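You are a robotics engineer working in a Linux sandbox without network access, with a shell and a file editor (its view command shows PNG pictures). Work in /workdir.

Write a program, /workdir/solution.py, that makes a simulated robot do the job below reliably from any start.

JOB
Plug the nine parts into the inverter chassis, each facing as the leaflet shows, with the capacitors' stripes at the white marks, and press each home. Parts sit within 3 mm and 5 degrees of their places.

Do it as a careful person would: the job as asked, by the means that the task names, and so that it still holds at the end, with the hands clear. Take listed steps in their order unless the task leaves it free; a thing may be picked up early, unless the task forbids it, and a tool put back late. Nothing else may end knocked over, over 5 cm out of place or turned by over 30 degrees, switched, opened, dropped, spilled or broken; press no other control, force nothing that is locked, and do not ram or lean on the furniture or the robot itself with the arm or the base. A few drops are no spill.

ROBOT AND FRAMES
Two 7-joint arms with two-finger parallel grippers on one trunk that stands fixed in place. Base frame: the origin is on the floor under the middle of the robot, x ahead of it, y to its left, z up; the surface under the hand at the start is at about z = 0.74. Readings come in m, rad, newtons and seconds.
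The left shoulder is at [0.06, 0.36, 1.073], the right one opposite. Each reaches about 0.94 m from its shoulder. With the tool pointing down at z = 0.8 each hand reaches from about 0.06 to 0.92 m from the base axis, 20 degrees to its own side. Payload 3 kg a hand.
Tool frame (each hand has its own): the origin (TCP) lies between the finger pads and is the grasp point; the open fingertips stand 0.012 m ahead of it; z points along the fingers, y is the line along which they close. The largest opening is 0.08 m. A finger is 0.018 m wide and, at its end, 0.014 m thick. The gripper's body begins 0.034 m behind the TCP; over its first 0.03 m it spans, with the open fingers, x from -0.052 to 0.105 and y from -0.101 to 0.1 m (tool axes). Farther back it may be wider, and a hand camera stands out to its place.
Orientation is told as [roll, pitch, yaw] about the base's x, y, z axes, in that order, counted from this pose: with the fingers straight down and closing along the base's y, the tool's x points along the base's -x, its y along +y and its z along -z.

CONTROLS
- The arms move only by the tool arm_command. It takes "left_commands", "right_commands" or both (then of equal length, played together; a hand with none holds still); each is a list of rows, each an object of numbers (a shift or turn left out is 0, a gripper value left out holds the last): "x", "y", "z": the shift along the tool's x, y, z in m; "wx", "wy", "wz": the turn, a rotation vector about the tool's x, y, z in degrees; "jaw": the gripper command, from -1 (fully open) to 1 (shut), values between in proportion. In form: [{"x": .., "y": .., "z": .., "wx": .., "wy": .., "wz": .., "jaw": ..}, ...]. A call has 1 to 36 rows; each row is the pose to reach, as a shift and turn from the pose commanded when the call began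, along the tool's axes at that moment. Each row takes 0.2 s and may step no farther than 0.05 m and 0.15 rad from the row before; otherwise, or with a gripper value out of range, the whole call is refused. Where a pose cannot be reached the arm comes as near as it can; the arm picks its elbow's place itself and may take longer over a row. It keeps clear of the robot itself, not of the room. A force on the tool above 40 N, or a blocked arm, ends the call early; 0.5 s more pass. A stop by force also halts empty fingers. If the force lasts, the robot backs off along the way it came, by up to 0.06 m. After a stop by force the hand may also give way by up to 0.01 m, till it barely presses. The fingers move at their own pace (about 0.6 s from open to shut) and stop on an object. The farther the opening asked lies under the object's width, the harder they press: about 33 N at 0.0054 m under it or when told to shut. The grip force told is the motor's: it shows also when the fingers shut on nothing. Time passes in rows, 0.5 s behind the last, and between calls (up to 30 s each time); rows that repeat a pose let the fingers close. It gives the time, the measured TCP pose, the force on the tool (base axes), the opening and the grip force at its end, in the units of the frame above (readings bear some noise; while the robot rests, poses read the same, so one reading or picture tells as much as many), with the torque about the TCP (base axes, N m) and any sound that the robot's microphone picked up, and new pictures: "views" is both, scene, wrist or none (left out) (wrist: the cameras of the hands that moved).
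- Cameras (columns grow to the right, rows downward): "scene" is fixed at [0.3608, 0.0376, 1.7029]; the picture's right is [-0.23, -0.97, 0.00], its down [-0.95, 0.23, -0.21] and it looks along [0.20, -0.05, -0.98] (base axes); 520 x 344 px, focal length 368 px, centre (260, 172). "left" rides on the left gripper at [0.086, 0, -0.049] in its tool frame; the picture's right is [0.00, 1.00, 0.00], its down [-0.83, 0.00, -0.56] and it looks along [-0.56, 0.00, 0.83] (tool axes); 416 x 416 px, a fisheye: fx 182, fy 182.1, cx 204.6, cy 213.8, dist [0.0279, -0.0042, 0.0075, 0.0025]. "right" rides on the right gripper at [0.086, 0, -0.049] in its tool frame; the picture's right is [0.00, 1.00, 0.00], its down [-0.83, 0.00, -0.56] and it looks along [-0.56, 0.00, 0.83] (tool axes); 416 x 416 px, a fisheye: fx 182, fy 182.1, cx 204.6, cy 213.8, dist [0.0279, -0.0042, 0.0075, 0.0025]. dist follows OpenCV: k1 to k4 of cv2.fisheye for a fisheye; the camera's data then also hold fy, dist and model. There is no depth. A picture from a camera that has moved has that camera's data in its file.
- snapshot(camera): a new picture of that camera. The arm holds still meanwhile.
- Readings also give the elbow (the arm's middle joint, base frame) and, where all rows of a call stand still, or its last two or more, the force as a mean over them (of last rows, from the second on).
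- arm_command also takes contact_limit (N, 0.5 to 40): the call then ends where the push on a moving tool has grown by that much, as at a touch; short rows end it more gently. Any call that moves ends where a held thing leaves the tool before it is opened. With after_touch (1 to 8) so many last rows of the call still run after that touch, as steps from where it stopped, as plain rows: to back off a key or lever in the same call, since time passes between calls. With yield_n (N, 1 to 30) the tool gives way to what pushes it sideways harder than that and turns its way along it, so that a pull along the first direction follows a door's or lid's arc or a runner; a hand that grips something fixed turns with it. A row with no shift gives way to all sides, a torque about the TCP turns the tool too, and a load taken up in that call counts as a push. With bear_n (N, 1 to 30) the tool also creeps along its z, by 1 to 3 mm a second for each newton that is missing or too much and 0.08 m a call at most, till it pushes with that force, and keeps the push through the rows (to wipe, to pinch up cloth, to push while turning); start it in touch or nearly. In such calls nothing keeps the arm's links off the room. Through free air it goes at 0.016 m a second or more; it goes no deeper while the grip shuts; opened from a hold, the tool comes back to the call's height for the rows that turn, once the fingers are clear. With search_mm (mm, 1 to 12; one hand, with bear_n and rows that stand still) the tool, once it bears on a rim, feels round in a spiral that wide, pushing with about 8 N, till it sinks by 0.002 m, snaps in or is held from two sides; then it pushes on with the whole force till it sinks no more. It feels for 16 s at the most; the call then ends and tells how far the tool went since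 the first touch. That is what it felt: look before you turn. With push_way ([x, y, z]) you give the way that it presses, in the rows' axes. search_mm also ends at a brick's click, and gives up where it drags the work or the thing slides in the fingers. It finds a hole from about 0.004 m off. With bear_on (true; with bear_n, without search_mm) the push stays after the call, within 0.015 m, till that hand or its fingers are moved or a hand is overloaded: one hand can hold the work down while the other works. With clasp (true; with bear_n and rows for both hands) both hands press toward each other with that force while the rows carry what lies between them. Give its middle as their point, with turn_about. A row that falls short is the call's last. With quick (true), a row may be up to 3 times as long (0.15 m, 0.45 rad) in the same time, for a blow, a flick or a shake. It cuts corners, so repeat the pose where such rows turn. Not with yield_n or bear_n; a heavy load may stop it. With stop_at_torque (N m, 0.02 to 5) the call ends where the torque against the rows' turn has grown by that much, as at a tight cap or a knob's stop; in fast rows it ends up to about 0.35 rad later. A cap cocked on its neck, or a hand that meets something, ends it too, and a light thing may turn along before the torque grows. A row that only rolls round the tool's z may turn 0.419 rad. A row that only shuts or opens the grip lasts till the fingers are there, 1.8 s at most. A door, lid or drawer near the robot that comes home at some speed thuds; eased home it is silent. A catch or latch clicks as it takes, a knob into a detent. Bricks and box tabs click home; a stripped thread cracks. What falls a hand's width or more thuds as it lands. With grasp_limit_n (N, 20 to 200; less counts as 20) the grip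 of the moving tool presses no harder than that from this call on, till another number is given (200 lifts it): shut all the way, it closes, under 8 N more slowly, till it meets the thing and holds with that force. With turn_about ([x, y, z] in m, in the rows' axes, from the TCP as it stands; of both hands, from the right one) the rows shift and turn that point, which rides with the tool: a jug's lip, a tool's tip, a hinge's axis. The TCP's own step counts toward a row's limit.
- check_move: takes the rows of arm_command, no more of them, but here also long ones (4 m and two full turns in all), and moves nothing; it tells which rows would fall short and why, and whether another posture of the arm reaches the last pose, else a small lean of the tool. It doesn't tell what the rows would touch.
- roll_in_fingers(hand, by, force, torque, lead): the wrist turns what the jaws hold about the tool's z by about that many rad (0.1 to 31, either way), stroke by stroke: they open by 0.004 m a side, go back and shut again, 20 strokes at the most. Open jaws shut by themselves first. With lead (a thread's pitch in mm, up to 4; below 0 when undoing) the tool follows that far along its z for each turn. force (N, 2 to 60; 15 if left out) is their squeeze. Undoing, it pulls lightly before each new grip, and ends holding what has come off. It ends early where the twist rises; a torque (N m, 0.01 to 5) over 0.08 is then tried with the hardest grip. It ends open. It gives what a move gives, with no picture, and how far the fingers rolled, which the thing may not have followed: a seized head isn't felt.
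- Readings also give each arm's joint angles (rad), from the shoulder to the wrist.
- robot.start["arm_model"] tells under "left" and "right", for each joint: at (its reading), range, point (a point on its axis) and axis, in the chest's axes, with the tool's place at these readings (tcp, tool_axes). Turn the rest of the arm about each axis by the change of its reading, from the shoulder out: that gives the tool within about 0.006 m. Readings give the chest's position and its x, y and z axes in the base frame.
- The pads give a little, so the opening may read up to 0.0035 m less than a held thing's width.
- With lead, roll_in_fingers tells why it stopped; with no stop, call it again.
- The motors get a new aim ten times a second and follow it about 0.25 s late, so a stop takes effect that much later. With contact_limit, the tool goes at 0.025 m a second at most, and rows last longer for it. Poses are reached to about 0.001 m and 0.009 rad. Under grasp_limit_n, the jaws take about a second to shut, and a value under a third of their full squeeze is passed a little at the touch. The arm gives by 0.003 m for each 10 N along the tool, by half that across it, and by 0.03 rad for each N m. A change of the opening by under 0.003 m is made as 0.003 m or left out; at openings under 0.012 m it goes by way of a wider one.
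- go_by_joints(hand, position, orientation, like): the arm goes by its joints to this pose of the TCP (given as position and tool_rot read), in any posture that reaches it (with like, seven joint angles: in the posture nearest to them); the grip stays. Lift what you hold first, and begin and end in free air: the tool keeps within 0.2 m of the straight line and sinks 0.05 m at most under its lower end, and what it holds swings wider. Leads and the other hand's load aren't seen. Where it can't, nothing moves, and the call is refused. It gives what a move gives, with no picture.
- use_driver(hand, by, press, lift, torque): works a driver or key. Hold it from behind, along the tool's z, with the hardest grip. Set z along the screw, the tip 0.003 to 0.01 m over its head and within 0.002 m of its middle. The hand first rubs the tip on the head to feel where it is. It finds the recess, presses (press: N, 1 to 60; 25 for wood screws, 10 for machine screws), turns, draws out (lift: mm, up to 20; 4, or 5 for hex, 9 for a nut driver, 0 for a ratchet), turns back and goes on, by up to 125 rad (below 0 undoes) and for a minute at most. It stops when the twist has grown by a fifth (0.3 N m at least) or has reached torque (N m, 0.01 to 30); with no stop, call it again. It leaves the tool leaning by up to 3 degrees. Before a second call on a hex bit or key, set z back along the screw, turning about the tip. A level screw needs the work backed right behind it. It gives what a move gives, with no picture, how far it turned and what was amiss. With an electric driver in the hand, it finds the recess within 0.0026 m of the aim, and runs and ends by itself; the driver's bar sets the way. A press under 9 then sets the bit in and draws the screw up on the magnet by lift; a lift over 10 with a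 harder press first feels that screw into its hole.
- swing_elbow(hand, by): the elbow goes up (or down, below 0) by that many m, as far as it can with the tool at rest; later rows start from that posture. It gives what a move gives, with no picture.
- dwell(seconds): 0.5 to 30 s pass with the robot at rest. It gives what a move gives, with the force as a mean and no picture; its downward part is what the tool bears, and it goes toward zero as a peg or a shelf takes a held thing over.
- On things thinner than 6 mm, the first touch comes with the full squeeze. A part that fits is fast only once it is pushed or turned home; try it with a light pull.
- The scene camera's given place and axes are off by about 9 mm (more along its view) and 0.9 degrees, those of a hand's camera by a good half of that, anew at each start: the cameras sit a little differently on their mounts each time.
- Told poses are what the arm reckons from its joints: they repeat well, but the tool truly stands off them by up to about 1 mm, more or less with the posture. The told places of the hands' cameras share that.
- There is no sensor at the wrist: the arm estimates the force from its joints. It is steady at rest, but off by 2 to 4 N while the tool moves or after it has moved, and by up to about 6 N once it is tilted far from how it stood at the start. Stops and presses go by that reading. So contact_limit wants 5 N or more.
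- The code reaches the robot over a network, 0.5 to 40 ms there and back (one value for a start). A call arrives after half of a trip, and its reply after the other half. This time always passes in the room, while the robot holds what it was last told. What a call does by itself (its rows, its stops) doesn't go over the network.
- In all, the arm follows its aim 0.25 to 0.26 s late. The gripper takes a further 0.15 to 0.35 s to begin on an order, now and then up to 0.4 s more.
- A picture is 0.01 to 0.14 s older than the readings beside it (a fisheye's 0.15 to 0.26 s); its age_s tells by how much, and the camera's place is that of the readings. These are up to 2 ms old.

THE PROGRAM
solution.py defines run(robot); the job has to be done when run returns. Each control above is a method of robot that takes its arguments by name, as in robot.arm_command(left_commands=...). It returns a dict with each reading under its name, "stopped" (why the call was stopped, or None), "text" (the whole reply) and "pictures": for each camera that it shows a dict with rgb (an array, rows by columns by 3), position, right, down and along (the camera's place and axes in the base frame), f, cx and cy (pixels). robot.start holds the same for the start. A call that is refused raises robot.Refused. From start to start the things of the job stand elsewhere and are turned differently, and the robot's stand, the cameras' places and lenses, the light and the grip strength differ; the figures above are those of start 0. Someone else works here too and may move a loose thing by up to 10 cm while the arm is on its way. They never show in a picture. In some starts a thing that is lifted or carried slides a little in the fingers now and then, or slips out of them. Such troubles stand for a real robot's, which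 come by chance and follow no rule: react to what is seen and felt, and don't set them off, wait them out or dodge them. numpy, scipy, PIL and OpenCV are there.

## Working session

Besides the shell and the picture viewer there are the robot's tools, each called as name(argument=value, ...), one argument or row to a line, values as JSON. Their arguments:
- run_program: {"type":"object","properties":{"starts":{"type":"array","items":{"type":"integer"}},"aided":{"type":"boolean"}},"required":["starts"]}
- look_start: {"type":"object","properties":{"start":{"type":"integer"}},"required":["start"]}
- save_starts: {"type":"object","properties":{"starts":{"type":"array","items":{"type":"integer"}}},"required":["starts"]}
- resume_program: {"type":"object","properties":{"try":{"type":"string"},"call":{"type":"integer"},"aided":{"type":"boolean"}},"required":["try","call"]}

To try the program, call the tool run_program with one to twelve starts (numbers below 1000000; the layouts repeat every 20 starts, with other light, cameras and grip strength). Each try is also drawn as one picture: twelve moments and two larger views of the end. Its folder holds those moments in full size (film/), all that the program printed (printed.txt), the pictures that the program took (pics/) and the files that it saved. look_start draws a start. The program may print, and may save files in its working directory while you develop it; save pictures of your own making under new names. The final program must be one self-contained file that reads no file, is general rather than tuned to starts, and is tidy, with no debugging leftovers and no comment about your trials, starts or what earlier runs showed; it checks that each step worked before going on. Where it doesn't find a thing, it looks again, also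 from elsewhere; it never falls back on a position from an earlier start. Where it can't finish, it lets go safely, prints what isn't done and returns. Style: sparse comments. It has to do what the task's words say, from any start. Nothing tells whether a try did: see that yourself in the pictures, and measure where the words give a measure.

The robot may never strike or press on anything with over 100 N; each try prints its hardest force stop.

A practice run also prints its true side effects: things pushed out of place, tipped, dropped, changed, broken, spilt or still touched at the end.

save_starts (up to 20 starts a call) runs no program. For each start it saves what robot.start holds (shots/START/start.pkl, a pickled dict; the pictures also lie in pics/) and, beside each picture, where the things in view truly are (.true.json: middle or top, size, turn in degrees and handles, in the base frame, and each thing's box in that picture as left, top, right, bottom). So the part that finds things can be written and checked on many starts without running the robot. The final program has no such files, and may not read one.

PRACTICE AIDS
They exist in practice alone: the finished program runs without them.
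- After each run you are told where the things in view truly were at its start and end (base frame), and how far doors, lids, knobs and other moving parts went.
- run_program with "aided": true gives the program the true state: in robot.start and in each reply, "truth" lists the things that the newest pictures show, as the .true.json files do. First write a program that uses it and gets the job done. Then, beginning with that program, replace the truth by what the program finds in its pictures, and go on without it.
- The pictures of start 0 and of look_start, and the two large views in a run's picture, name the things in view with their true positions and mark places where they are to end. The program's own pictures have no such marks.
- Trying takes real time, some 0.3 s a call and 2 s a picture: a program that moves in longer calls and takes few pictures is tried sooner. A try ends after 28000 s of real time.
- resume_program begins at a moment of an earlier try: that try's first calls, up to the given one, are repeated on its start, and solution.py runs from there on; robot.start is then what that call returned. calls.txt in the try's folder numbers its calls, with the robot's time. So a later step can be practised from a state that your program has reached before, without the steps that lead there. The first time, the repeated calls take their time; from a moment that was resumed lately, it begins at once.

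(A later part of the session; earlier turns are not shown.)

View /workdir/v/a.png

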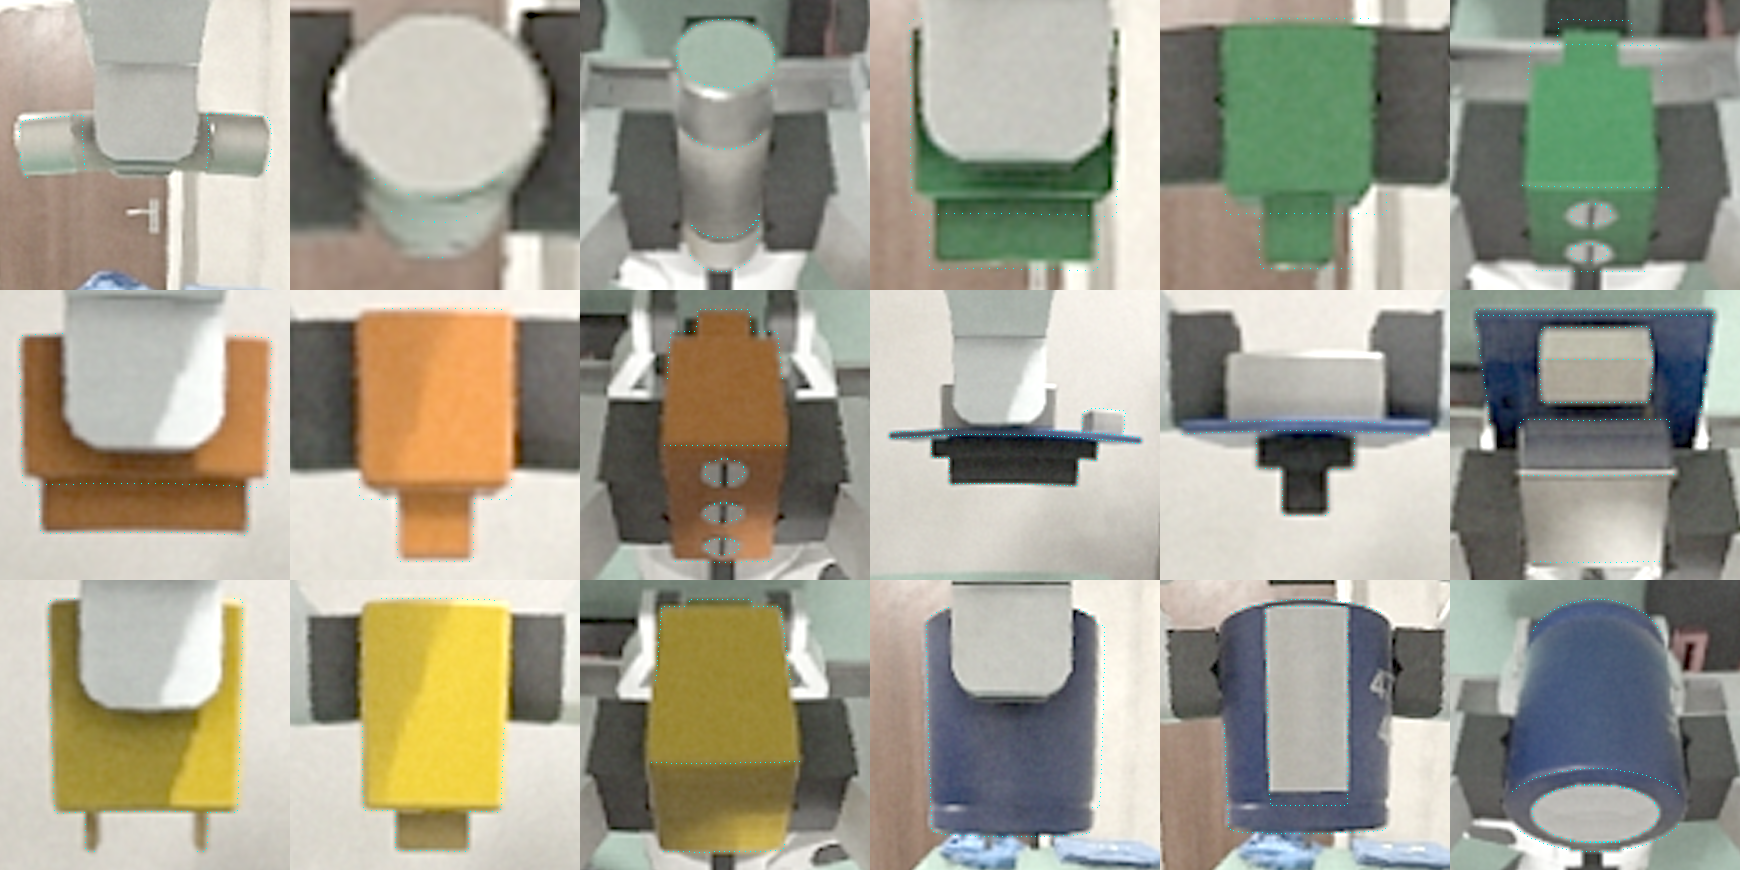

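```bash
cd /workdir; ls -la . src runs; cat src/a_geom.py; cat src/c_vision.py
```

```text
.:
total 100
drwxr-xr-x  8 agent agent 4096 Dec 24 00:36 .
drwxr-xr-x 22 root  root  4096 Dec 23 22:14 ..
-rw-r--r--  1 agent agent 3300 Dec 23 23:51 ba.py
-rw-r--r--  1 agent agent 2124 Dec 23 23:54 boardfit.pkl
-rw-r--r--  1 agent agent  697 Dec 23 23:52 c13.py
-rw-r--r--  1 agent agent  259 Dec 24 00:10 c13b.py
-rw-r--r--  1 agent agent 2089 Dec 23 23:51 cal13.pkl
-rw-r--r--  1 agent agent 7287 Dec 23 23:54 dims.py
-rw-r--r--  1 agent agent  428 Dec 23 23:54 fit1.py
-rw-r--r--  1 agent agent 1609 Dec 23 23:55 fit2.py
-rw-r--r--  1 agent agent 2716 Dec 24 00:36 fit3.py
-rw-r--r--  1 agent agent 1712 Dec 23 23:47 head.py
-rw-r--r--  1 agent agent 1893 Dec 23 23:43 lib.py
-rw-r--r--  1 agent agent  465 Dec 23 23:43 mont.py
drwxr-xr-x  2 agent agent 4096 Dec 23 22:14 pics
drwxr-xr-x  8 agent agent 4096 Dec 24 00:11 runs
drwxr-xr-x 22 agent agent 4096 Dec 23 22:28 shots
-rw-r--r--  1 agent agent 4940 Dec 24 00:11 solution.py
drwxr-xr-x  2 agent agent 4096 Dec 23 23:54 src
drwxr-xr-x  3 agent agent 4096 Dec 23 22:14 start0
-rw-r--r--  1 agent agent  229 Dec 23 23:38 up.py
drwxr-xr-x  2 agent agent 4096 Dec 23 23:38 v

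runs:
total 32
drwxr-xr-x 8 agent agent 4096 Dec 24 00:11 .
drwxr-xr-x 8 agent agent 4096 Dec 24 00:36 ..
drwxr-xr-x 3 agent agent 4096 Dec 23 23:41 002_start6
drwxr-xr-x 4 agent agent 4096 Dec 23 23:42 003_start0
drwxr-xr-x 4 agent agent 4096 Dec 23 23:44 004_start0
drwxr-xr-x 4 agent agent 4096 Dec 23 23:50 005_start13
drwxr-xr-x 4 agent agent 4096 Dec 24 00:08 006_start13
drwxr-xr-x 4 agent agent 4096 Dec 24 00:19 007_start13

src:
total 24
drwxr-xr-x 2 agent agent 4096 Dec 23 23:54 .
drwxr-xr-x 8 agent agent 4096 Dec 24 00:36 ..
-rw-r--r-- 1 agent agent 7044 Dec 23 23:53 a_geom.py
-rw-r--r-- 1 agent agent 6993 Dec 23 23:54 c_vision.py
"""Plugs the nine parts into the inverter chassis, in the leaflet's order."""
import cv2
import numpy as np
from scipy.spatial.transform import Rotation

MM = 0.001
UP = np.array([0.0, 0.0, 1.0])


# ---------------------------------------------------------------- geometry

def turn(vector):
    return Rotation.from_rotvec(vector).as_matrix()


def turn_vector(matrix):
    return Rotation.from_matrix(matrix).as_rotvec()


def about(axis, degrees):
    return turn(np.radians(degrees) * np.eye(3)["xyz".index(axis)])


def unit(v):
    return v / (np.linalg.norm(v, axis=-1, keepdims=True) + 1e-12)


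class Pose:
    def __init__(self, p=(0, 0, 0), R=None):
        self.p = np.array(p, float)
        self.R = np.eye(3) if R is None else np.array(R, float)

    def __matmul__(self, other):
        return Pose(self(other.p), self.R @ other.R)

    def __call__(self, points):
        return np.asarray(points) @ self.R.T + self.p

    def local(self, points):
        return (np.asarray(points) - self.p) @ self.R

    def inverse(self):
        return Pose(-self.p @ self.R, self.R.T)

    def shifted(self, by):
        return Pose(self.p + by, self.R)

    def nudged(self, twist):
        return self @ Pose(twist[:3], turn(twist[3:]))

    def twist_to(self, other):
        return np.r_[self.local(other.p), turn_vector(self.R.T @ other.R)]

    @property
    def yaw(self):
        return np.degrees(np.arctan2(self.R[1, 0], self.R[0, 0]))

    @property
    def tilt(self):
        return np.degrees(np.arccos(np.clip(self.R[2, 2], -1, 1)))


def flat(x, y, z, yaw=0.0):
    return Pose((x, y, z), about("z", yaw))


class Prism:
    """A convex outline (mm, anticlockwise) drawn out along an axis."""

    def __init__(self, outline, low, high, colour, axis="z"):
        outline = np.array(outline, float)
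        n = len(outline)
        order = {"z": [0, 1, 2], "x": [2, 0, 1], "y": [1, 2, 0]}[axis]
        side = unit(np.roll(outline, -1, 0) - outline)
        corners = np.r_[np.c_[outline, np.full(n, low)], np.c_[outline, np.full(n, high)]]
        normals = np.r_[np.c_[side[:, 1], -side[:, 0], np.zeros(n)], [-UP, UP]]
        self.corners, self.normals, self.colour = corners[:, order] * MM, normals[:, order], colour
        self.offsets = (self.corners @ self.normals.T).max(0)
        self.centre = self.corners.mean(0)
        self.radius = np.linalg.norm(self.corners - self.centre, axis=1).max()
        i = np.arange(n)
        j = (i + 1) % n
        self.edges = np.r_[np.c_[i, j, i, np.full(n, n)], np.c_[i + n, j + n, i, np.full(n, n + 1)],
                           np.c_[j, j + n, i, j]]

    def distance(self, points):
        return (points @ self.normals.T - self.offsets).max(-1)

    def skin(self, step):
        """Points on the faces, with the normal and the area that each stands for."""
        points, normals, areas = [], [], []
        for normal, offset in zip(self.normals, self.offsets):
            face = self.corners[abs(self.corners @ normal - offset) < 1e-7]
            u = unit(face[1] - face[0])
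            axes = np.array([u, np.cross(normal, u)])
            low, span = (face @ axes.T).min(0), np.ptp(face @ axes.T, axis=0)
            count = np.maximum(1, np.round(span / step)).astype(int)
            cells = (np.indices(count).reshape(2, -1).T + 0.5) / count * span + low
            cells = cells @ axes + normal * offset
            cells = cells[self.distance(cells) < 1e-7]
            points.append(cells)
            normals.append(np.tile(normal, (len(cells), 1)))
            areas.append(np.full(len(cells), np.prod(span / count)))
        return np.concatenate(points), np.concatenate(normals), np.concatenate(areas)


def box(x0, x1, y0, y1, z0, z1, colour):
    return [Prism([(x0, y0), (x1, y0), (x1, y1), (x0, y1)], z0, z1, colour)]


def block(x, y, length, width, z0, z1, colour):
    return box(x - length / 2, x + length / 2, y - width / 2, y + width / 2, z0, z1, colour)


def circle(x, y, radius, sides):
    a = (np.arange(sides) + 0.5) * 2 * np.pi / sides
    return np.c_[x + radius * np.cos(a), y + radius * np.sin(a)]


def disc(x, y, radius, low, high, colour, axis="z", sides=24):
    return [Prism(circle(x, y, radius, sides), low, high, colour, axis)]


def walls(outer, inner, z0, z1, colour):
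    return [Prism([inner[i - 1], outer[i - 1], outer[i], inner[i]], z0, z1, colour) for i in range(len(outer))]


def frame(x, y, outer, inner, z0, z1, colour):
    signs = np.array([(-1, -1), (1, -1), (1, 1), (-1, 1)]) / 2
    return walls((x, y) + signs * outer, (x, y) + signs * inner, z0, z1, colour)


class Shape:
    def __init__(self, prisms):
        self.prisms = prisms
        self.corners = np.concatenate([p.corners for p in prisms])
        self.centres = np.array([p.centre for p in prisms])
        self.radii = np.array([p.radius for p in prisms])
        self.centre = (self.corners.min(0) + self.corners.max(0)) / 2
        self.radius = np.linalg.norm(self.corners - self.centre, axis=1).max()
        self.ends = np.concatenate([p.corners[p.edges[:, :2]] for p in prisms])
        self.sides = np.concatenate([p.normals[p.edges[:, 2:]] for p in prisms])
        self.skins = {}

    def distance(self, points):
        return np.min([p.distance(points) for p in self.prisms], axis=0)

    def skin(self, step):
        """Outer surface as points, normals, areas and colours."""
        if step not in self.skins:
            parts = [p.skin(step) + (p.colour,) for p in self.prisms]
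            points, normals, areas = (np.concatenate([s[k] for s in parts]) for k in range(3))
            colours = np.concatenate([np.full(len(s[0]), s[3]) for s in parts])
            bare = self.distance(points + normals * 2e-5) > 0
            self.skins[step] = points[bare], normals[bare], areas[bare], colours[bare]
        return self.skins[step]


def cast(bodies, origin, rays):
    """First hits of rays on (shape, pose) bodies: depth, body, colour and normal."""
    count = len(rays)
    depth, which = np.full(count, 9.0), np.full(count, -1)
    colour, normal = np.zeros(count, int), np.zeros((count, 3))
    for k, (shape, pose) in enumerate(bodies):
        o, d = pose.local(origin), rays @ pose.R
        to = shape.centres - o
        along = to @ d.T
        reach = ((to ** 2).sum(1) - shape.radii ** 2)[:, None]
        near = (reach < 0) | ((along > 0) & (along ** 2 > reach))
        for i in np.flatnonzero(near.any(1)):
            prism, some = shape.prisms[i], np.flatnonzero(near[i])
            slope = d[some] @ prism.normals.T + 1e-15
            t = (prism.offsets - prism.normals @ o) / slope
            entries = np.where(slope < 0, t, -9.0)
            enter = entries.max(1)
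            hit = (enter > 0) & (enter < np.where(slope > 0, t, 9.0).min(1)) & (enter < depth[some])
            some = some[hit]
            depth[some], which[some], colour[some] = enter[hit], k, prism.colour
            normal[some] = prism.normals[entries[hit].argmax(1)] @ pose.R.T
    return depth, which, colour, normal


# ---------------------------------------------------------------- pictures

LENS = Pose((0.086, 0.0, -0.049), [[0.0, -0.828, -0.5607], [1.0, 0.0, 0.0], [0.0, -0.5607, 0.828]])


class View:
    """One picture, with the camera's told pose and a correction of it."""

    def __init__(self, picture, mount=None, gains=(1, 1, 1)):
        u, _, vt = np.linalg.svd(np.c_[picture["right"], picture["down"], picture["along"]])
        self.told = Pose(picture["position"], u @ vt)
        self.mount = np.zeros(6) if mount is None else mount
        self.own = np.zeros(6)
        self.focal = np.array([picture["f"], picture.get("fy", picture["f"])])
        self.middle = np.array([picture["cx"], picture["cy"]], float)
        self.bend = picture["dist"] if picture.get("model") == "fisheye" else None
        self.rgb = np.asarray(picture["rgb"], np.float32) * np.float32(gains)
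        self.near = []

    @property
    def pose(self):
        return self.told.nudged(self.mount + self.own)

    @property
    def tool(self):
        return self.told.nudged(self.own) @ LENS.inverse()

    def stretch(self, angle):
        return 1 + angle ** 2 * np.polyval(self.bend[::-1], angle ** 2)

    def image_of(self, q):
        if self.bend is None:
            return self.middle + self.focal * q[..., :2] / np.maximum(q[..., 2:], 1e-3)
        r = np.hypot(q[..., 0], q[..., 1]) + 1e-12
        angle = np.minimum(np.arctan2(r, q[..., 2]), 1.5)
        return self.middle + self.focal * q[..., :2] * (angle * self.stretch(angle) / r)[..., None]

    def project(self, points):
        return self.image_of(self.pose.local(points))

    def rays(self, pixels):
        m = (pixels - self.middle) / self.focal
        if self.bend is None:
            return unit(np.c_[m, np.ones(len(m))]) @ self.pose.R.T
        r = angle = np.linalg.norm(m, axis=-1) + 1e-12
        for _ in range(6):
            angle = r / self.stretch(np.minimum(angle, 1.3))
        return np.c_[m * (np.sin(angle) / r)[:, None], np.cos(angle)] @ self.pose.R.T

    def covers(self, pixels, margin=4):
        size = np.array(self.rgb.shape[1::-1])
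        if self.bend is None:
            return ((pixels > margin) & (pixels < size - 1 - margin)).all(-1)
        return np.linalg.norm(pixels - size / 2, axis=-1) < size[0] / 2 - margin - 3

    def read(self, pixels, image=None, how=cv2.INTER_LINEAR):
        image = self.rgb if image is None else image
        listed = pixels.reshape(-1, 2).astype(np.float32)
        rows = np.resize(listed, (len(listed) // 1024 + 1, 1024, 2))
        values = cv2.remap(image, rows, None, how, borderMode=cv2.BORDER_REPLICATE)
        return values.reshape((-1,) + image.shape[2:])[:len(listed)].reshape(pixels.shape[:-1] + image.shape[2:])


# ---------------------------------------------------------------- fitting models to edges

def shaded(colour, normal):
    return PALETTE[colour] * (0.6 + 0.4 * np.clip(normal[:, 2:], -0.4, 1))


class Edges:
    """Points on the edges of a body that a view should show, and where it does show them."""

    def __init__(self, view, shape, pose, others, spacing):
        camera = view.pose
        facing = np.einsum("esk,ek->es", shape.sides, pose.local(camera.p) - shape.ends[:, 0]) > 0
        sharp = (shape.sides[:, 0] * shape.sides[:, 1]).sum(1) < 0.75
        used = np.flatnonzero((facing[:, 0] != facing[:, 1]) | (facing.all(1) & sharp))
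        ends = view.project(pose(shape.ends[used]))
        count = (np.linalg.norm(ends[:, 1] - ends[:, 0], axis=1) / spacing + 0.5).astype(int)
        edge = np.repeat(used, count)
        share = (np.arange(len(edge)) - np.repeat(np.cumsum(count) - count, count) + 0.5) / np.repeat(count, count)
        run = shape.ends[edge, 1] - shape.ends[edge, 0]
        points = shape.ends[edge, 0] + run * share[:, None]
        world = pose(points)
        pixels = view.project(world)
        along = unit(view.project(pose(points + run * 1e-3)) - pixels)
        across = along[:, ::-1] * (1, -1)
        distance = np.linalg.norm(world - camera.p, axis=1)

        bodies = [(shape, pose)] + list(others) + view.near
        steps = np.array([-0.15, 0.15, -1.6, 1.6])[:, None, None]
        hits = cast(bodies, camera.p, view.rays((pixels + steps * across).reshape(-1, 2)))
        depth, which, colour = (h.reshape(4, -1) for h in hits[:3])
        tone = shaded(hits[2], hits[3]).reshape(4, -1, 3)
        keep = view.covers(pixels) & (depth[:2] > distance - 0.8 * MM).all(0) & (which[:2] == 0).any(0)
        keep &= (colour != HAND).all(0) & (which >= 0).all(0)
        contrast = tone[1] - tone[0]
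        keep &= np.linalg.norm(contrast, axis=1) > 18
        crowded = (abs(tone[2:] - tone[:2]).max((0, 2)) > 25)
        self.trust = np.where(colour[0] == colour[1], 0.4, 1.0)[keep] * np.where(crowded, 0.25, 1.0)[keep]
        self.view, self.points, self.contrast = view, points[keep], contrast[keep]
        self.edge, self.share = edge[keep], share[keep]
        self.along, self.across = along[keep], across[keep]
        self.lighter = np.sign(self.contrast.sum(1))

    def search(self, pose, reach):
        view = self.view
        pixels = view.project(pose(self.points))
        steps = np.arange(-reach - 1, reach + 1.01, 0.5)
        line = pixels[:, None] + steps[:, None] * self.across[:, None]
        profile = sum(view.read(line + k * self.along[:, None], how=cv2.INTER_CUBIC) for k in (-1, 0, 1)) / 3
        change = profile[:, 2:] - profile[:, :-2]
        slope = np.einsum("ntc,nc->nt", change, unit(self.contrast))
        before, here, after = slope[:, :-2], slope[:, 1:-1], slope[:, 2:]
        likeness = here / (np.linalg.norm(change[:, 1:-1], axis=2) + 2)
        merit = np.sqrt(np.maximum(here, 0)) * likeness ** 2 * np.exp(-0.5 * (steps[2:-2] / reach) ** 2)
        merit *= (here >= before) & (here > after)
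        best = np.arange(len(merit)), merit.argmax(1)
        bulge = np.minimum(before[best] - 2 * here[best] + after[best], -1e-6)
        offset = steps[2:-2][best[1]] + np.clip(0.25 * (before[best] - after[best]) / bulge, -0.3, 0.3)
        self.found = pixels + offset[:, None] * self.across
        usual = 3 + 0.08 * np.linalg.norm(self.contrast, axis=1)
        self.strength = np.clip(here[best] / usual, 0, 1) ** 2 * (merit[best] > 0)

    def misses(self, pose):
        return ((self.view.project(pose(self.points)) - self.found) * self.across).sum(1)

    def slopes(self, pose):
        """Change of the misses with a twist of the body and with one of the camera."""
        camera = self.view.pose
        q = camera.local(pose(self.points))
        base = self.view.image_of(q)
        g = np.stack([((self.view.image_of(q + e * 1e-6) - base) * self.across).sum(1) for e in np.eye(3)], 1) * 1e6
        h = g @ camera.R.T @ pose.R
        return np.c_[h, np.cross(self.points, h)], -np.c_[g, np.cross(q, g)]

    def weights(self, misses, scale):
        return self.trust * self.strength / (1 + (misses / scale) ** 2) ** 2
```

```bash
cd /workdir; cat head.py; cat lib.py; cat dims.py; cat c13b.py; cat c13.py
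```

```text
import numpy as np, pickle, json
from scipy.spatial.transform import Rotation as Rot
R0=np.diag([-1.,1,-1])
def rot_of(rpy): return Rot.from_euler('xyz',rpy).as_matrix()@R0
def RR(yaw,pitch=0,roll=0): return rot_of(np.radians([roll,pitch,yaw]))
class M:
    def __init__(s,robot): s.r=robot; s.last=robot.start; s.log=[]; s.n=0
    def pose(s,h): return np.array(s.last[h+'_position']),rot_of(s.last[h+'_tool_rot'])
    def note(s,r,tag):
        s.last=r; s.log.append((tag,r))
    def go(s,h,p,Rb,views='wrist',jaw=None,tag='',step=0.04,quiet=False,**kw):
        p0,Ra=s.pose(h); p=np.array(p,float)
        if Rb is None: Rb=Ra
        d=Ra.T@(p-p0); w=Rot.from_matrix(Ra.T@Rb).as_rotvec()
        n=int(max(1,np.ceil(np.linalg.norm(d)/step),np.ceil(np.linalg.norm(w)/0.13)))
        rows=[dict(zip('x y z wx wy wz'.split(),map(float,np.r_[d*k/n,np.degrees(w)*k/n]))) for k in range(1,n+1)]
        rows.append(dict(rows[-1]))
        if jaw is not None:
            for r in rows: r['jaw']=jaw
        r=s.r.arm_command(**{h+'_commands':rows},views=views,**kw); s.note(r,tag)
        e=np.linalg.norm(np.array(r[h+'_position'])-p)
        if not quiet or e>0.003 or r['stopped']: print(tag,h[0],np.round(p,4),'->',r[h+'_position'],r[h+'_tool_rot'],r[h+'_wrist_force'],r[h+'_width'],r['stopped'] or '')
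        return r
    def jaw(s,h,j,tag='',views='none',**kw):
        r=s.r.arm_command(**{h+'_commands':[{'jaw':j}]},views=views,**kw); s.note(r,tag)
        print(tag,'jaw',j,r[h+'_width'],r[h+'_finger_force'],r[h+'_wrist_force']); return r
    def snap(s,c,tag=''):
        r=s.r.snapshot(camera=c); s.log.append((tag,{**s.last,**r})); return r
    def dump(s): pickle.dump(s.log,open('log.pkl','wb'))
import json, numpy as np, cv2
from scipy.spatial.transform import Rotation as Rot
def load(p):
    p=p.replace('.png','').replace('.json','')
    c=json.load(open(p+'.json'))
    c={k:(np.array(v) if isinstance(v,list) else v) for k,v in c.items()}
    c['rgb']=cv2.imread(p+'.png')[:,:,::-1].copy()
    return c
def Rm(c):
    M=np.c_[c['right'],c['down'],c['along']]
    u,s,vt=np.linalg.svd(M); return u@vt
def proj(c,P):
    q=(np.asarray(P,float)-c['position'])@Rm(c)
    if c.get('model')=='fisheye':
        r=np.hypot(q[...,0],q[...,1])+1e-12; t=np.arctan2(r,q[...,2]); k=c['dist']; t2=t*t
        td=t*(1+t2*(k[0]+t2*(k[1]+t2*(k[2]+t2*k[3]))))
        return np.stack([c['cx']+c['f']*td*q[...,0]/r,c['cy']+c['fy']*td*q[...,1]/r],-1)
    return np.stack([c['cx']+c['f']*q[...,0]/q[...,2],c['cy']+c.get('fy',c['f'])*q[...,1]/q[...,2]],-1)
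def ray(c,uv):
    uv=np.asarray(uv,float); x=(uv[...,0]-c['cx'])/c['f']; y=(uv[...,1]-c['cy'])/c.get('fy',c['f'])
    if c.get('model')=='fisheye':
        td=np.hypot(x,y)+1e-12; t=td.copy(); k=c['dist']
        for _ in range(10):
            t2=t*t; t=td/(1+t2*(k[0]+t2*(k[1]+t2*(k[2]+t2*k[3]))))
        d=np.stack([np.sin(t)*x/td,np.sin(t)*y/td,np.cos(t)],-1)
    else:
        d=np.stack([x,y,np.ones_like(x)],-1); d/=np.linalg.norm(d,axis=-1,keepdims=True)
    return d@Rm(c).T
def tri(obs):
    A=np.zeros((3,3)); b=np.zeros(3)
    for c,uv in obs:
        d=ray(c,uv); M=np.eye(3)-np.outer(d,d); A+=M; b+=M@c['position']
    return np.linalg.solve(A,b)
def plane(c,o,ex,ey,w,h,res):
    xs=(np.arange(int(w/res))+.5)*res-w/2; ys=(np.arange(int(h/res))+.5)*res-h/2
    P=np.asarray(o)+xs[None,:,None]*np.asarray(ex)+ys[:,None,None]*np.asarray(ey)
    uv=proj(c,P).astype(np.float32)
    return cv2.remap(c['rgb'],uv[...,0],uv[...,1],cv2.INTER_CUBIC)
def save(p,im): cv2.imwrite(p,np.ascontiguousarray(im[:,:,::-1]) if im.ndim==3 else im)
exec(open('src/a_geom.py').read())
names='HAND TABLE TRAY PINK BOARD BLACK WHITE METAL COPPER GREEN ORANGE YELLOW BLUE RED DARKGREEN'.split()
for i,n in enumerate(names): globals()[n]=i
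PALETTE=np.array([(150,150,145),(150,178,160),(62,62,62),(210,155,155),(30,90,50),(55,55,53),(225,222,208),(170,168,158),(190,130,70),(75,165,95),(195,102,36),(205,163,24),(40,60,110),(120,22,18),(35,90,50)],float)
exec(open('src/c_vision.py').read())
class Dims(dict):
    def __call__(s,n,v): return s.setdefault(n,v)
def board(P):
    s=block(0,0,P('L',230),P('W',150),-1.6,0,BOARD)+block(0,0,226,146,-40,-1.6,METAL)
    for n,x,y,o,i,h,c in [('rel',34,48,(30,22),(21,13),7,BLACK),('ac',88,48,(36,15.5),(29,9),8,ORANGE),('d1',8,-2,(42.5,11),(36.5,5),8,BLACK),('d2',74,-2,(42.5,11),(36.5,5),8,BLACK),('dc',-88,-52,(25.5,15.5),(18.5,8.5),8,GREEN),('ct',-8,-50,(38.5,13.5),(32.5,8),8,BLACK)]:
        s+=frame(P(n+'x',x),P(n+'y',y),(P(n+'L',o[0]),P(n+'W',o[1])),(P(n+'l',i[0]),P(n+'w',i[1])),0,P(n+'h',h),c)
    for n,x in(('c1',-82),('c2',-24)):
        x=P(n+'x',x); y=P(n+'y',45)
        s+=walls(circle(x,y,P('cR',20.8),24),circle(x,y,P('cr',18.3),24),0,P('ch',15),BLACK)
        s+=frame(x,y,(P('cbL',20),P('cbW',30)),(P('cbl',4),P('cbw',14)),0,P('cbh',7),BLACK)
        s+=box(x-P('mw',5),x+P('mw',5),y-P('m0',21.3),y-P('m1',18.3),2,P('mh',15.2),WHITE)
    x,y=P('fx',-72),P('fy',-6); L,W,l,w,c,h=P('fL',55.5)/2,P('fW',18.5)/2,P('fl',51.5)/2,P('fw',14.7)/2,P('fc',15),P('fh',15)
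    s+=block(x,y,2*L,2*W,0,P('fb',3),BLACK)
    for k in(-1,1):
        s+=block(x+k*(L+l)/2,y,L-l,2*W,P('fb',3),h,COPPER)
        for j in(-1,1): s+=block(x+k*(l+c)/2,y+j*(W+w)/2,l-c,W-w,P('fb',3),h,COPPER)
    for k in range(4): s+=block(P('tx',58)+k*P('tp',14),P('ty',-50),P('tL',10),P('tW',15),0,P('th',4.5),BLACK)
    return s
def card(P):
    return (box(-P('L',22),P('L',22),P('p0',3),P('p1',4.6),P('pz',11),P('H',47),RED)+block(0,0,36,4.4,0,8,BLACK)
      +box(-P('hL',20),P('hL',20),P('h0',-3.5),P('h1',4.5),8,P('hz',13),BLACK)+box(P('s0',-19),P('s1',3),P('sy',-6.4),P('p0',3),P('sz0',28),P('sz1',44),BLACK)
      +box(P('w0',7),P('w1',18),P('wy',-1.5),P('p0',3),P('wz0',35),P('wz1',43),WHITE)+box(P('c0',-5),P('c1',9),P('cy',1),P('p0',3),P('cz0',18),P('cz1',24),BLACK))
def relay(P): return block(0,0,P('L',29),P('W',22),P('z0',7),P('H',41),YELLOW)+block(0,0,20,12,0,P('z0',7),BLACK)
def terminal(P,n,col):
    L=P('L',11*n); W=P('W',16); H=P('H',28)
    s=block(0,0,L,W,P('z0',8),H,col)+block(0,0,P('pL',11*n-4),P('pW',8),0,P('z0',8),DARKGREEN if n==2 else col)
    for k in range(n):
        x=(k-(n-1)/2)*P('pitch',11)
        s+=disc(x,P('sy',0),P('sr',3),H,H+0.1,METAL,sides=10)+box(x-P('hw',3),x+P('hw',3),-W/2-0.1,-W/2,P('h0',12),P('h1',19),BLACK)
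    return s
def module(P):
    return (block(0,0,P('L',56),P('W',32),P('z1',13.6)-1.6,P('z1',13.6),BLUE)+block(0,0,32,7,0,8,BLACK)+block(0,0,38,11,8,12,BLACK)
      +box(P('s0',-17),P('s1',9),-P('sw',10.5),P('sw',10.5),P('z1',13.6),P('H',25),METAL)+box(P('w0',18),P('w1',26),-P('ww',7),P('ww',7),P('z1',13.6),P('wz',18.5),WHITE))
def fuse(P):
    s=disc(0,0,P('r',6.8),-P('c',13.5),P('c',13.5),WHITE,'x',16)
    return s+disc(0,0,P('R',7.1),P('c',13.5),P('L',25.5),METAL,'x',16)+disc(0,0,P('R',7.1),-P('L',25.5),-P('c',13.5),METAL,'x',16)
def cap(P):
    H=P('H',50)
    return (disc(0,0,P('R',17.5),P('z0',6),H,BLUE)+disc(0,0,P('r',12.5),H,H+.1,METAL)+block(0,0,3,13,0,P('z0',6),METAL)
      +box(-P('sw',7.5),P('sw',7.5),-P('sy',17.7),-15,P('s0',8),P('s1',48),WHITE)+box(-P('tw',6),P('tw',6),-P('t0',16.5),-P('t1',12.5),H,H+.2,WHITE))
def mtray(P):
    f=P('f',5); L,W=P('L',180),P('W',200)
    s=block(0,0,L-1,W-1,0,f,TRAY)+frame(0,0,(L,W),(L-2*P('rim',4),W-2*P('rim',4)),0,P('rh',9),TRAY)
    for n,x,y,o,i in[('r',-40,60,(36,28),(21,13)),('o',40,60,(44,24),(29,9)),('d',-40,0,(50,20),(37,5)),('d',40,0,(50,20),(37,5)),('m',0,-60,(46,22),(33,8))]:
        s+=frame(x,y,(P(n+'L',o[0]),P(n+'W',o[1])),(P(n+'l',i[0]),P(n+'w',i[1])),f,P(n+'h',14),PINK)
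    return s
def ctray(P):
    f=P('f',5); L,W=P('L',180),P('W',200)
    s=block(0,0,L-1,W-1,0,f,TRAY)+frame(0,0,(L,W),(L-2*P('rim',4),W-2*P('rim',4)),0,P('rh',9),TRAY)
    for n,x,y,o,i in[('c',-38,50,(19,28),(4,14)),('c',38,50,(19,28),(4,14))]:
        s+=frame(x,y,(P(n+'L',o[0]),P(n+'W',o[1])),(P(n+'l',i[0]),P(n+'w',i[1])),f,P(n+'h',12),PINK)
    s+=frame(P('gx',-40),P('gy',-46),(P('gL',33),P('gW',23)),(P('gl',19),P('gw',9)),f,P('gh',14),PINK)
    x,y=30,-46; L,W,l,w,c,h=P('fL',58)/2,P('fW',21)/2,P('fl',52)/2,P('fw',15)/2,P('fc',14),P('fh',18)
    s+=block(x,y,2*L,2*W,f,P('fb',13),PINK)
    for k in(-1,1):
        s+=block(x+k*(L+l)/2,y,L-l,2*W,P('fb',13),h,PINK)
        for j in(-1,1): s+=block(x+k*(l+c)/2,y+j*(W+w)/2,l-c,W-w,P('fb',13),h,PINK)
    return s
TAB=(Shape(block(0,0,4000,4000,-10,0,TABLE)),flat(0.5,0,0.74))
FING=Shape(block(0,50,26,24,-40,14,HAND)+block(0,-50,26,24,-40,14,HAND)+block(0,70,26,40,-40,-8,HAND)+block(0,-70,26,40,-40,-8,HAND)+block(0,0,56,210,-100,-32,HAND))
def mkview(c):
    v=View(c); v.near=[(FING,v.tool)]; return v
def fitdims(fn,P,pose,views,others,free=(1,1,0,0,0,1),fixed=(),reach=(4,3,2,1.5,1.5),own=True):
    fn(P); keys=[k for k in P if k not in fixed]; p0=np.array([P[k] for k in keys]); pose0=pose
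    for R in reach:
        sh=Shape(fn(P)); dE=[]
        for k in keys:
            Q=Dims(P); Q[k]+=0.01; dE.append((Shape(fn(Q)).ends-sh.ends)/0.01)
        dE=np.array(dE); n=len(keys); N=n+7+6*len(views); A=np.zeros((N,N)); b=np.zeros(N); ms=[]
        for j,v in enumerate(views):
            e=Edges(v,sh,pose,others,2.5)
            if len(e.points)<3: continue
            e.search(pose,R); m=e.misses(pose); Jb,Jc=e.slopes(pose)
            dP=dE[:,e.edge,0]*(1-e.share[:,None])+dE[:,e.edge,1]*e.share[:,None]
            J=np.zeros((len(m),N)); J[:,:n]=np.einsum('knd,nd->nk',dP,Jb[:,:3]); J[:,n:n+6]=Jb; J[:,n+6]=e.lighter; J[:,n+7+6*j:n+13+6*j]=Jc
            w=e.weights(m,R*.5)/0.5**2; A+=J.T@(J*w[:,None]); b-=J.T@(w*m); ms.append(m[e.strength>.5])
        sig=np.r_[np.full(n,2.),np.where(free,[.003]*3+[.05]*3,1e-6),1,np.tile([.0004]*3+[.001]*3,len(views))*(1 if own else 1e-3)]
        off=np.r_[np.array([P[k] for k in keys])-p0,pose0.twist_to(pose),0,np.concatenate([v.own for v in views])]
        A+=np.diag(1/sig**2); b-=off/sig**2; x=np.linalg.solve(A,b); sd=np.sqrt(np.diag(np.linalg.inv(A)))
        for k,d in zip(keys,x): P[k]+=d
        pose=pose.nudged(x[n:n+6])
        for j,v in enumerate(views): v.own=v.own+x[n+7+6*j:n+13+6*j]
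    print(fn.__name__,np.round(pose.p,4),round(pose.yaw,2),'bias %.2f med %.2f'%(x[n+6],np.median(abs(np.concatenate(ms)))),' '.join('%s=%.1f%s'%(k,P[k],'?' if s>.4 else '') for k,s in zip(keys,sd)))
    return pose
def overlay(v,sh,pose,others,size=350,pad=1.15):
    e=Edges(v,sh,pose,others,1.5); px=v.project(pose(e.points)); al=v.project(pose(sh.corners)); c=(al.min(0)+al.max(0))/2; h=np.ptp(al,axis=0).max()/2*pad; s=size/2/h
    M=np.array([[s,0,size/2-s*c[0]],[0,s,size/2-s*c[1]]]); im=cv2.warpAffine(v.rgb,M,(size,size),flags=cv2.INTER_CUBIC)
    im=np.clip(255*(np.maximum(im,0)/np.percentile(im,99.5))**.6,0,255).astype(np.uint8)
    for p in px@M[:,:2].T+M[:,2]: cv2.circle(im,(int(round(p[0])),int(round(p[1]))),1 if size>500 else 0,(0,255,255),-1)
    return im
import c13,pickle,numpy as np
from lib import *
from head import rot_of
L=pickle.load(open('runs/006_start13/log.pkl','rb'))
def get(tag,k=0):
    t,r=[x for x in L if x[0]==tag][k]; (h,p),=r['pictures'].items()
    return c13.fix(dict(p,hand=h),c13.he[h]),r
from ba import *
he,zb,per=pickle.load(open('cal13.pkl','rb'))
C=[fix(fix(c,he[c['hand']]),per.get(i,np.zeros(6))) for i,c in enumerate(cams)]
a=np.radians(24-0.3); X=np.array([np.cos(a),np.sin(a),0]); Y=np.array([-X[1],X[0],0]); O=O+X*0.0003-Y*0.0002
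def grid(im,res,w,h,step=0.005,g=0.6):
    im=np.clip(255*(im/np.percentile(im,99.5))**g,0,255).astype(np.uint8).copy()
    H,W=im.shape[:2]
    for k in range(-20,21):
        u=int(round(W/2+k*step/res)); v=int(round(H/2+k*step/res)); L=16 if k==0 else 10 if k%2==0 else 5
        for y0,y1 in((0,L),(H-L,H)): cv2.line(im,(u,y0),(u,y1),(255,0,255),1)
        for x0,x1 in((0,L),(W-L,W)): cv2.line(im,(x0,v),(x1,v),(255,0,255),1)
    return im
```

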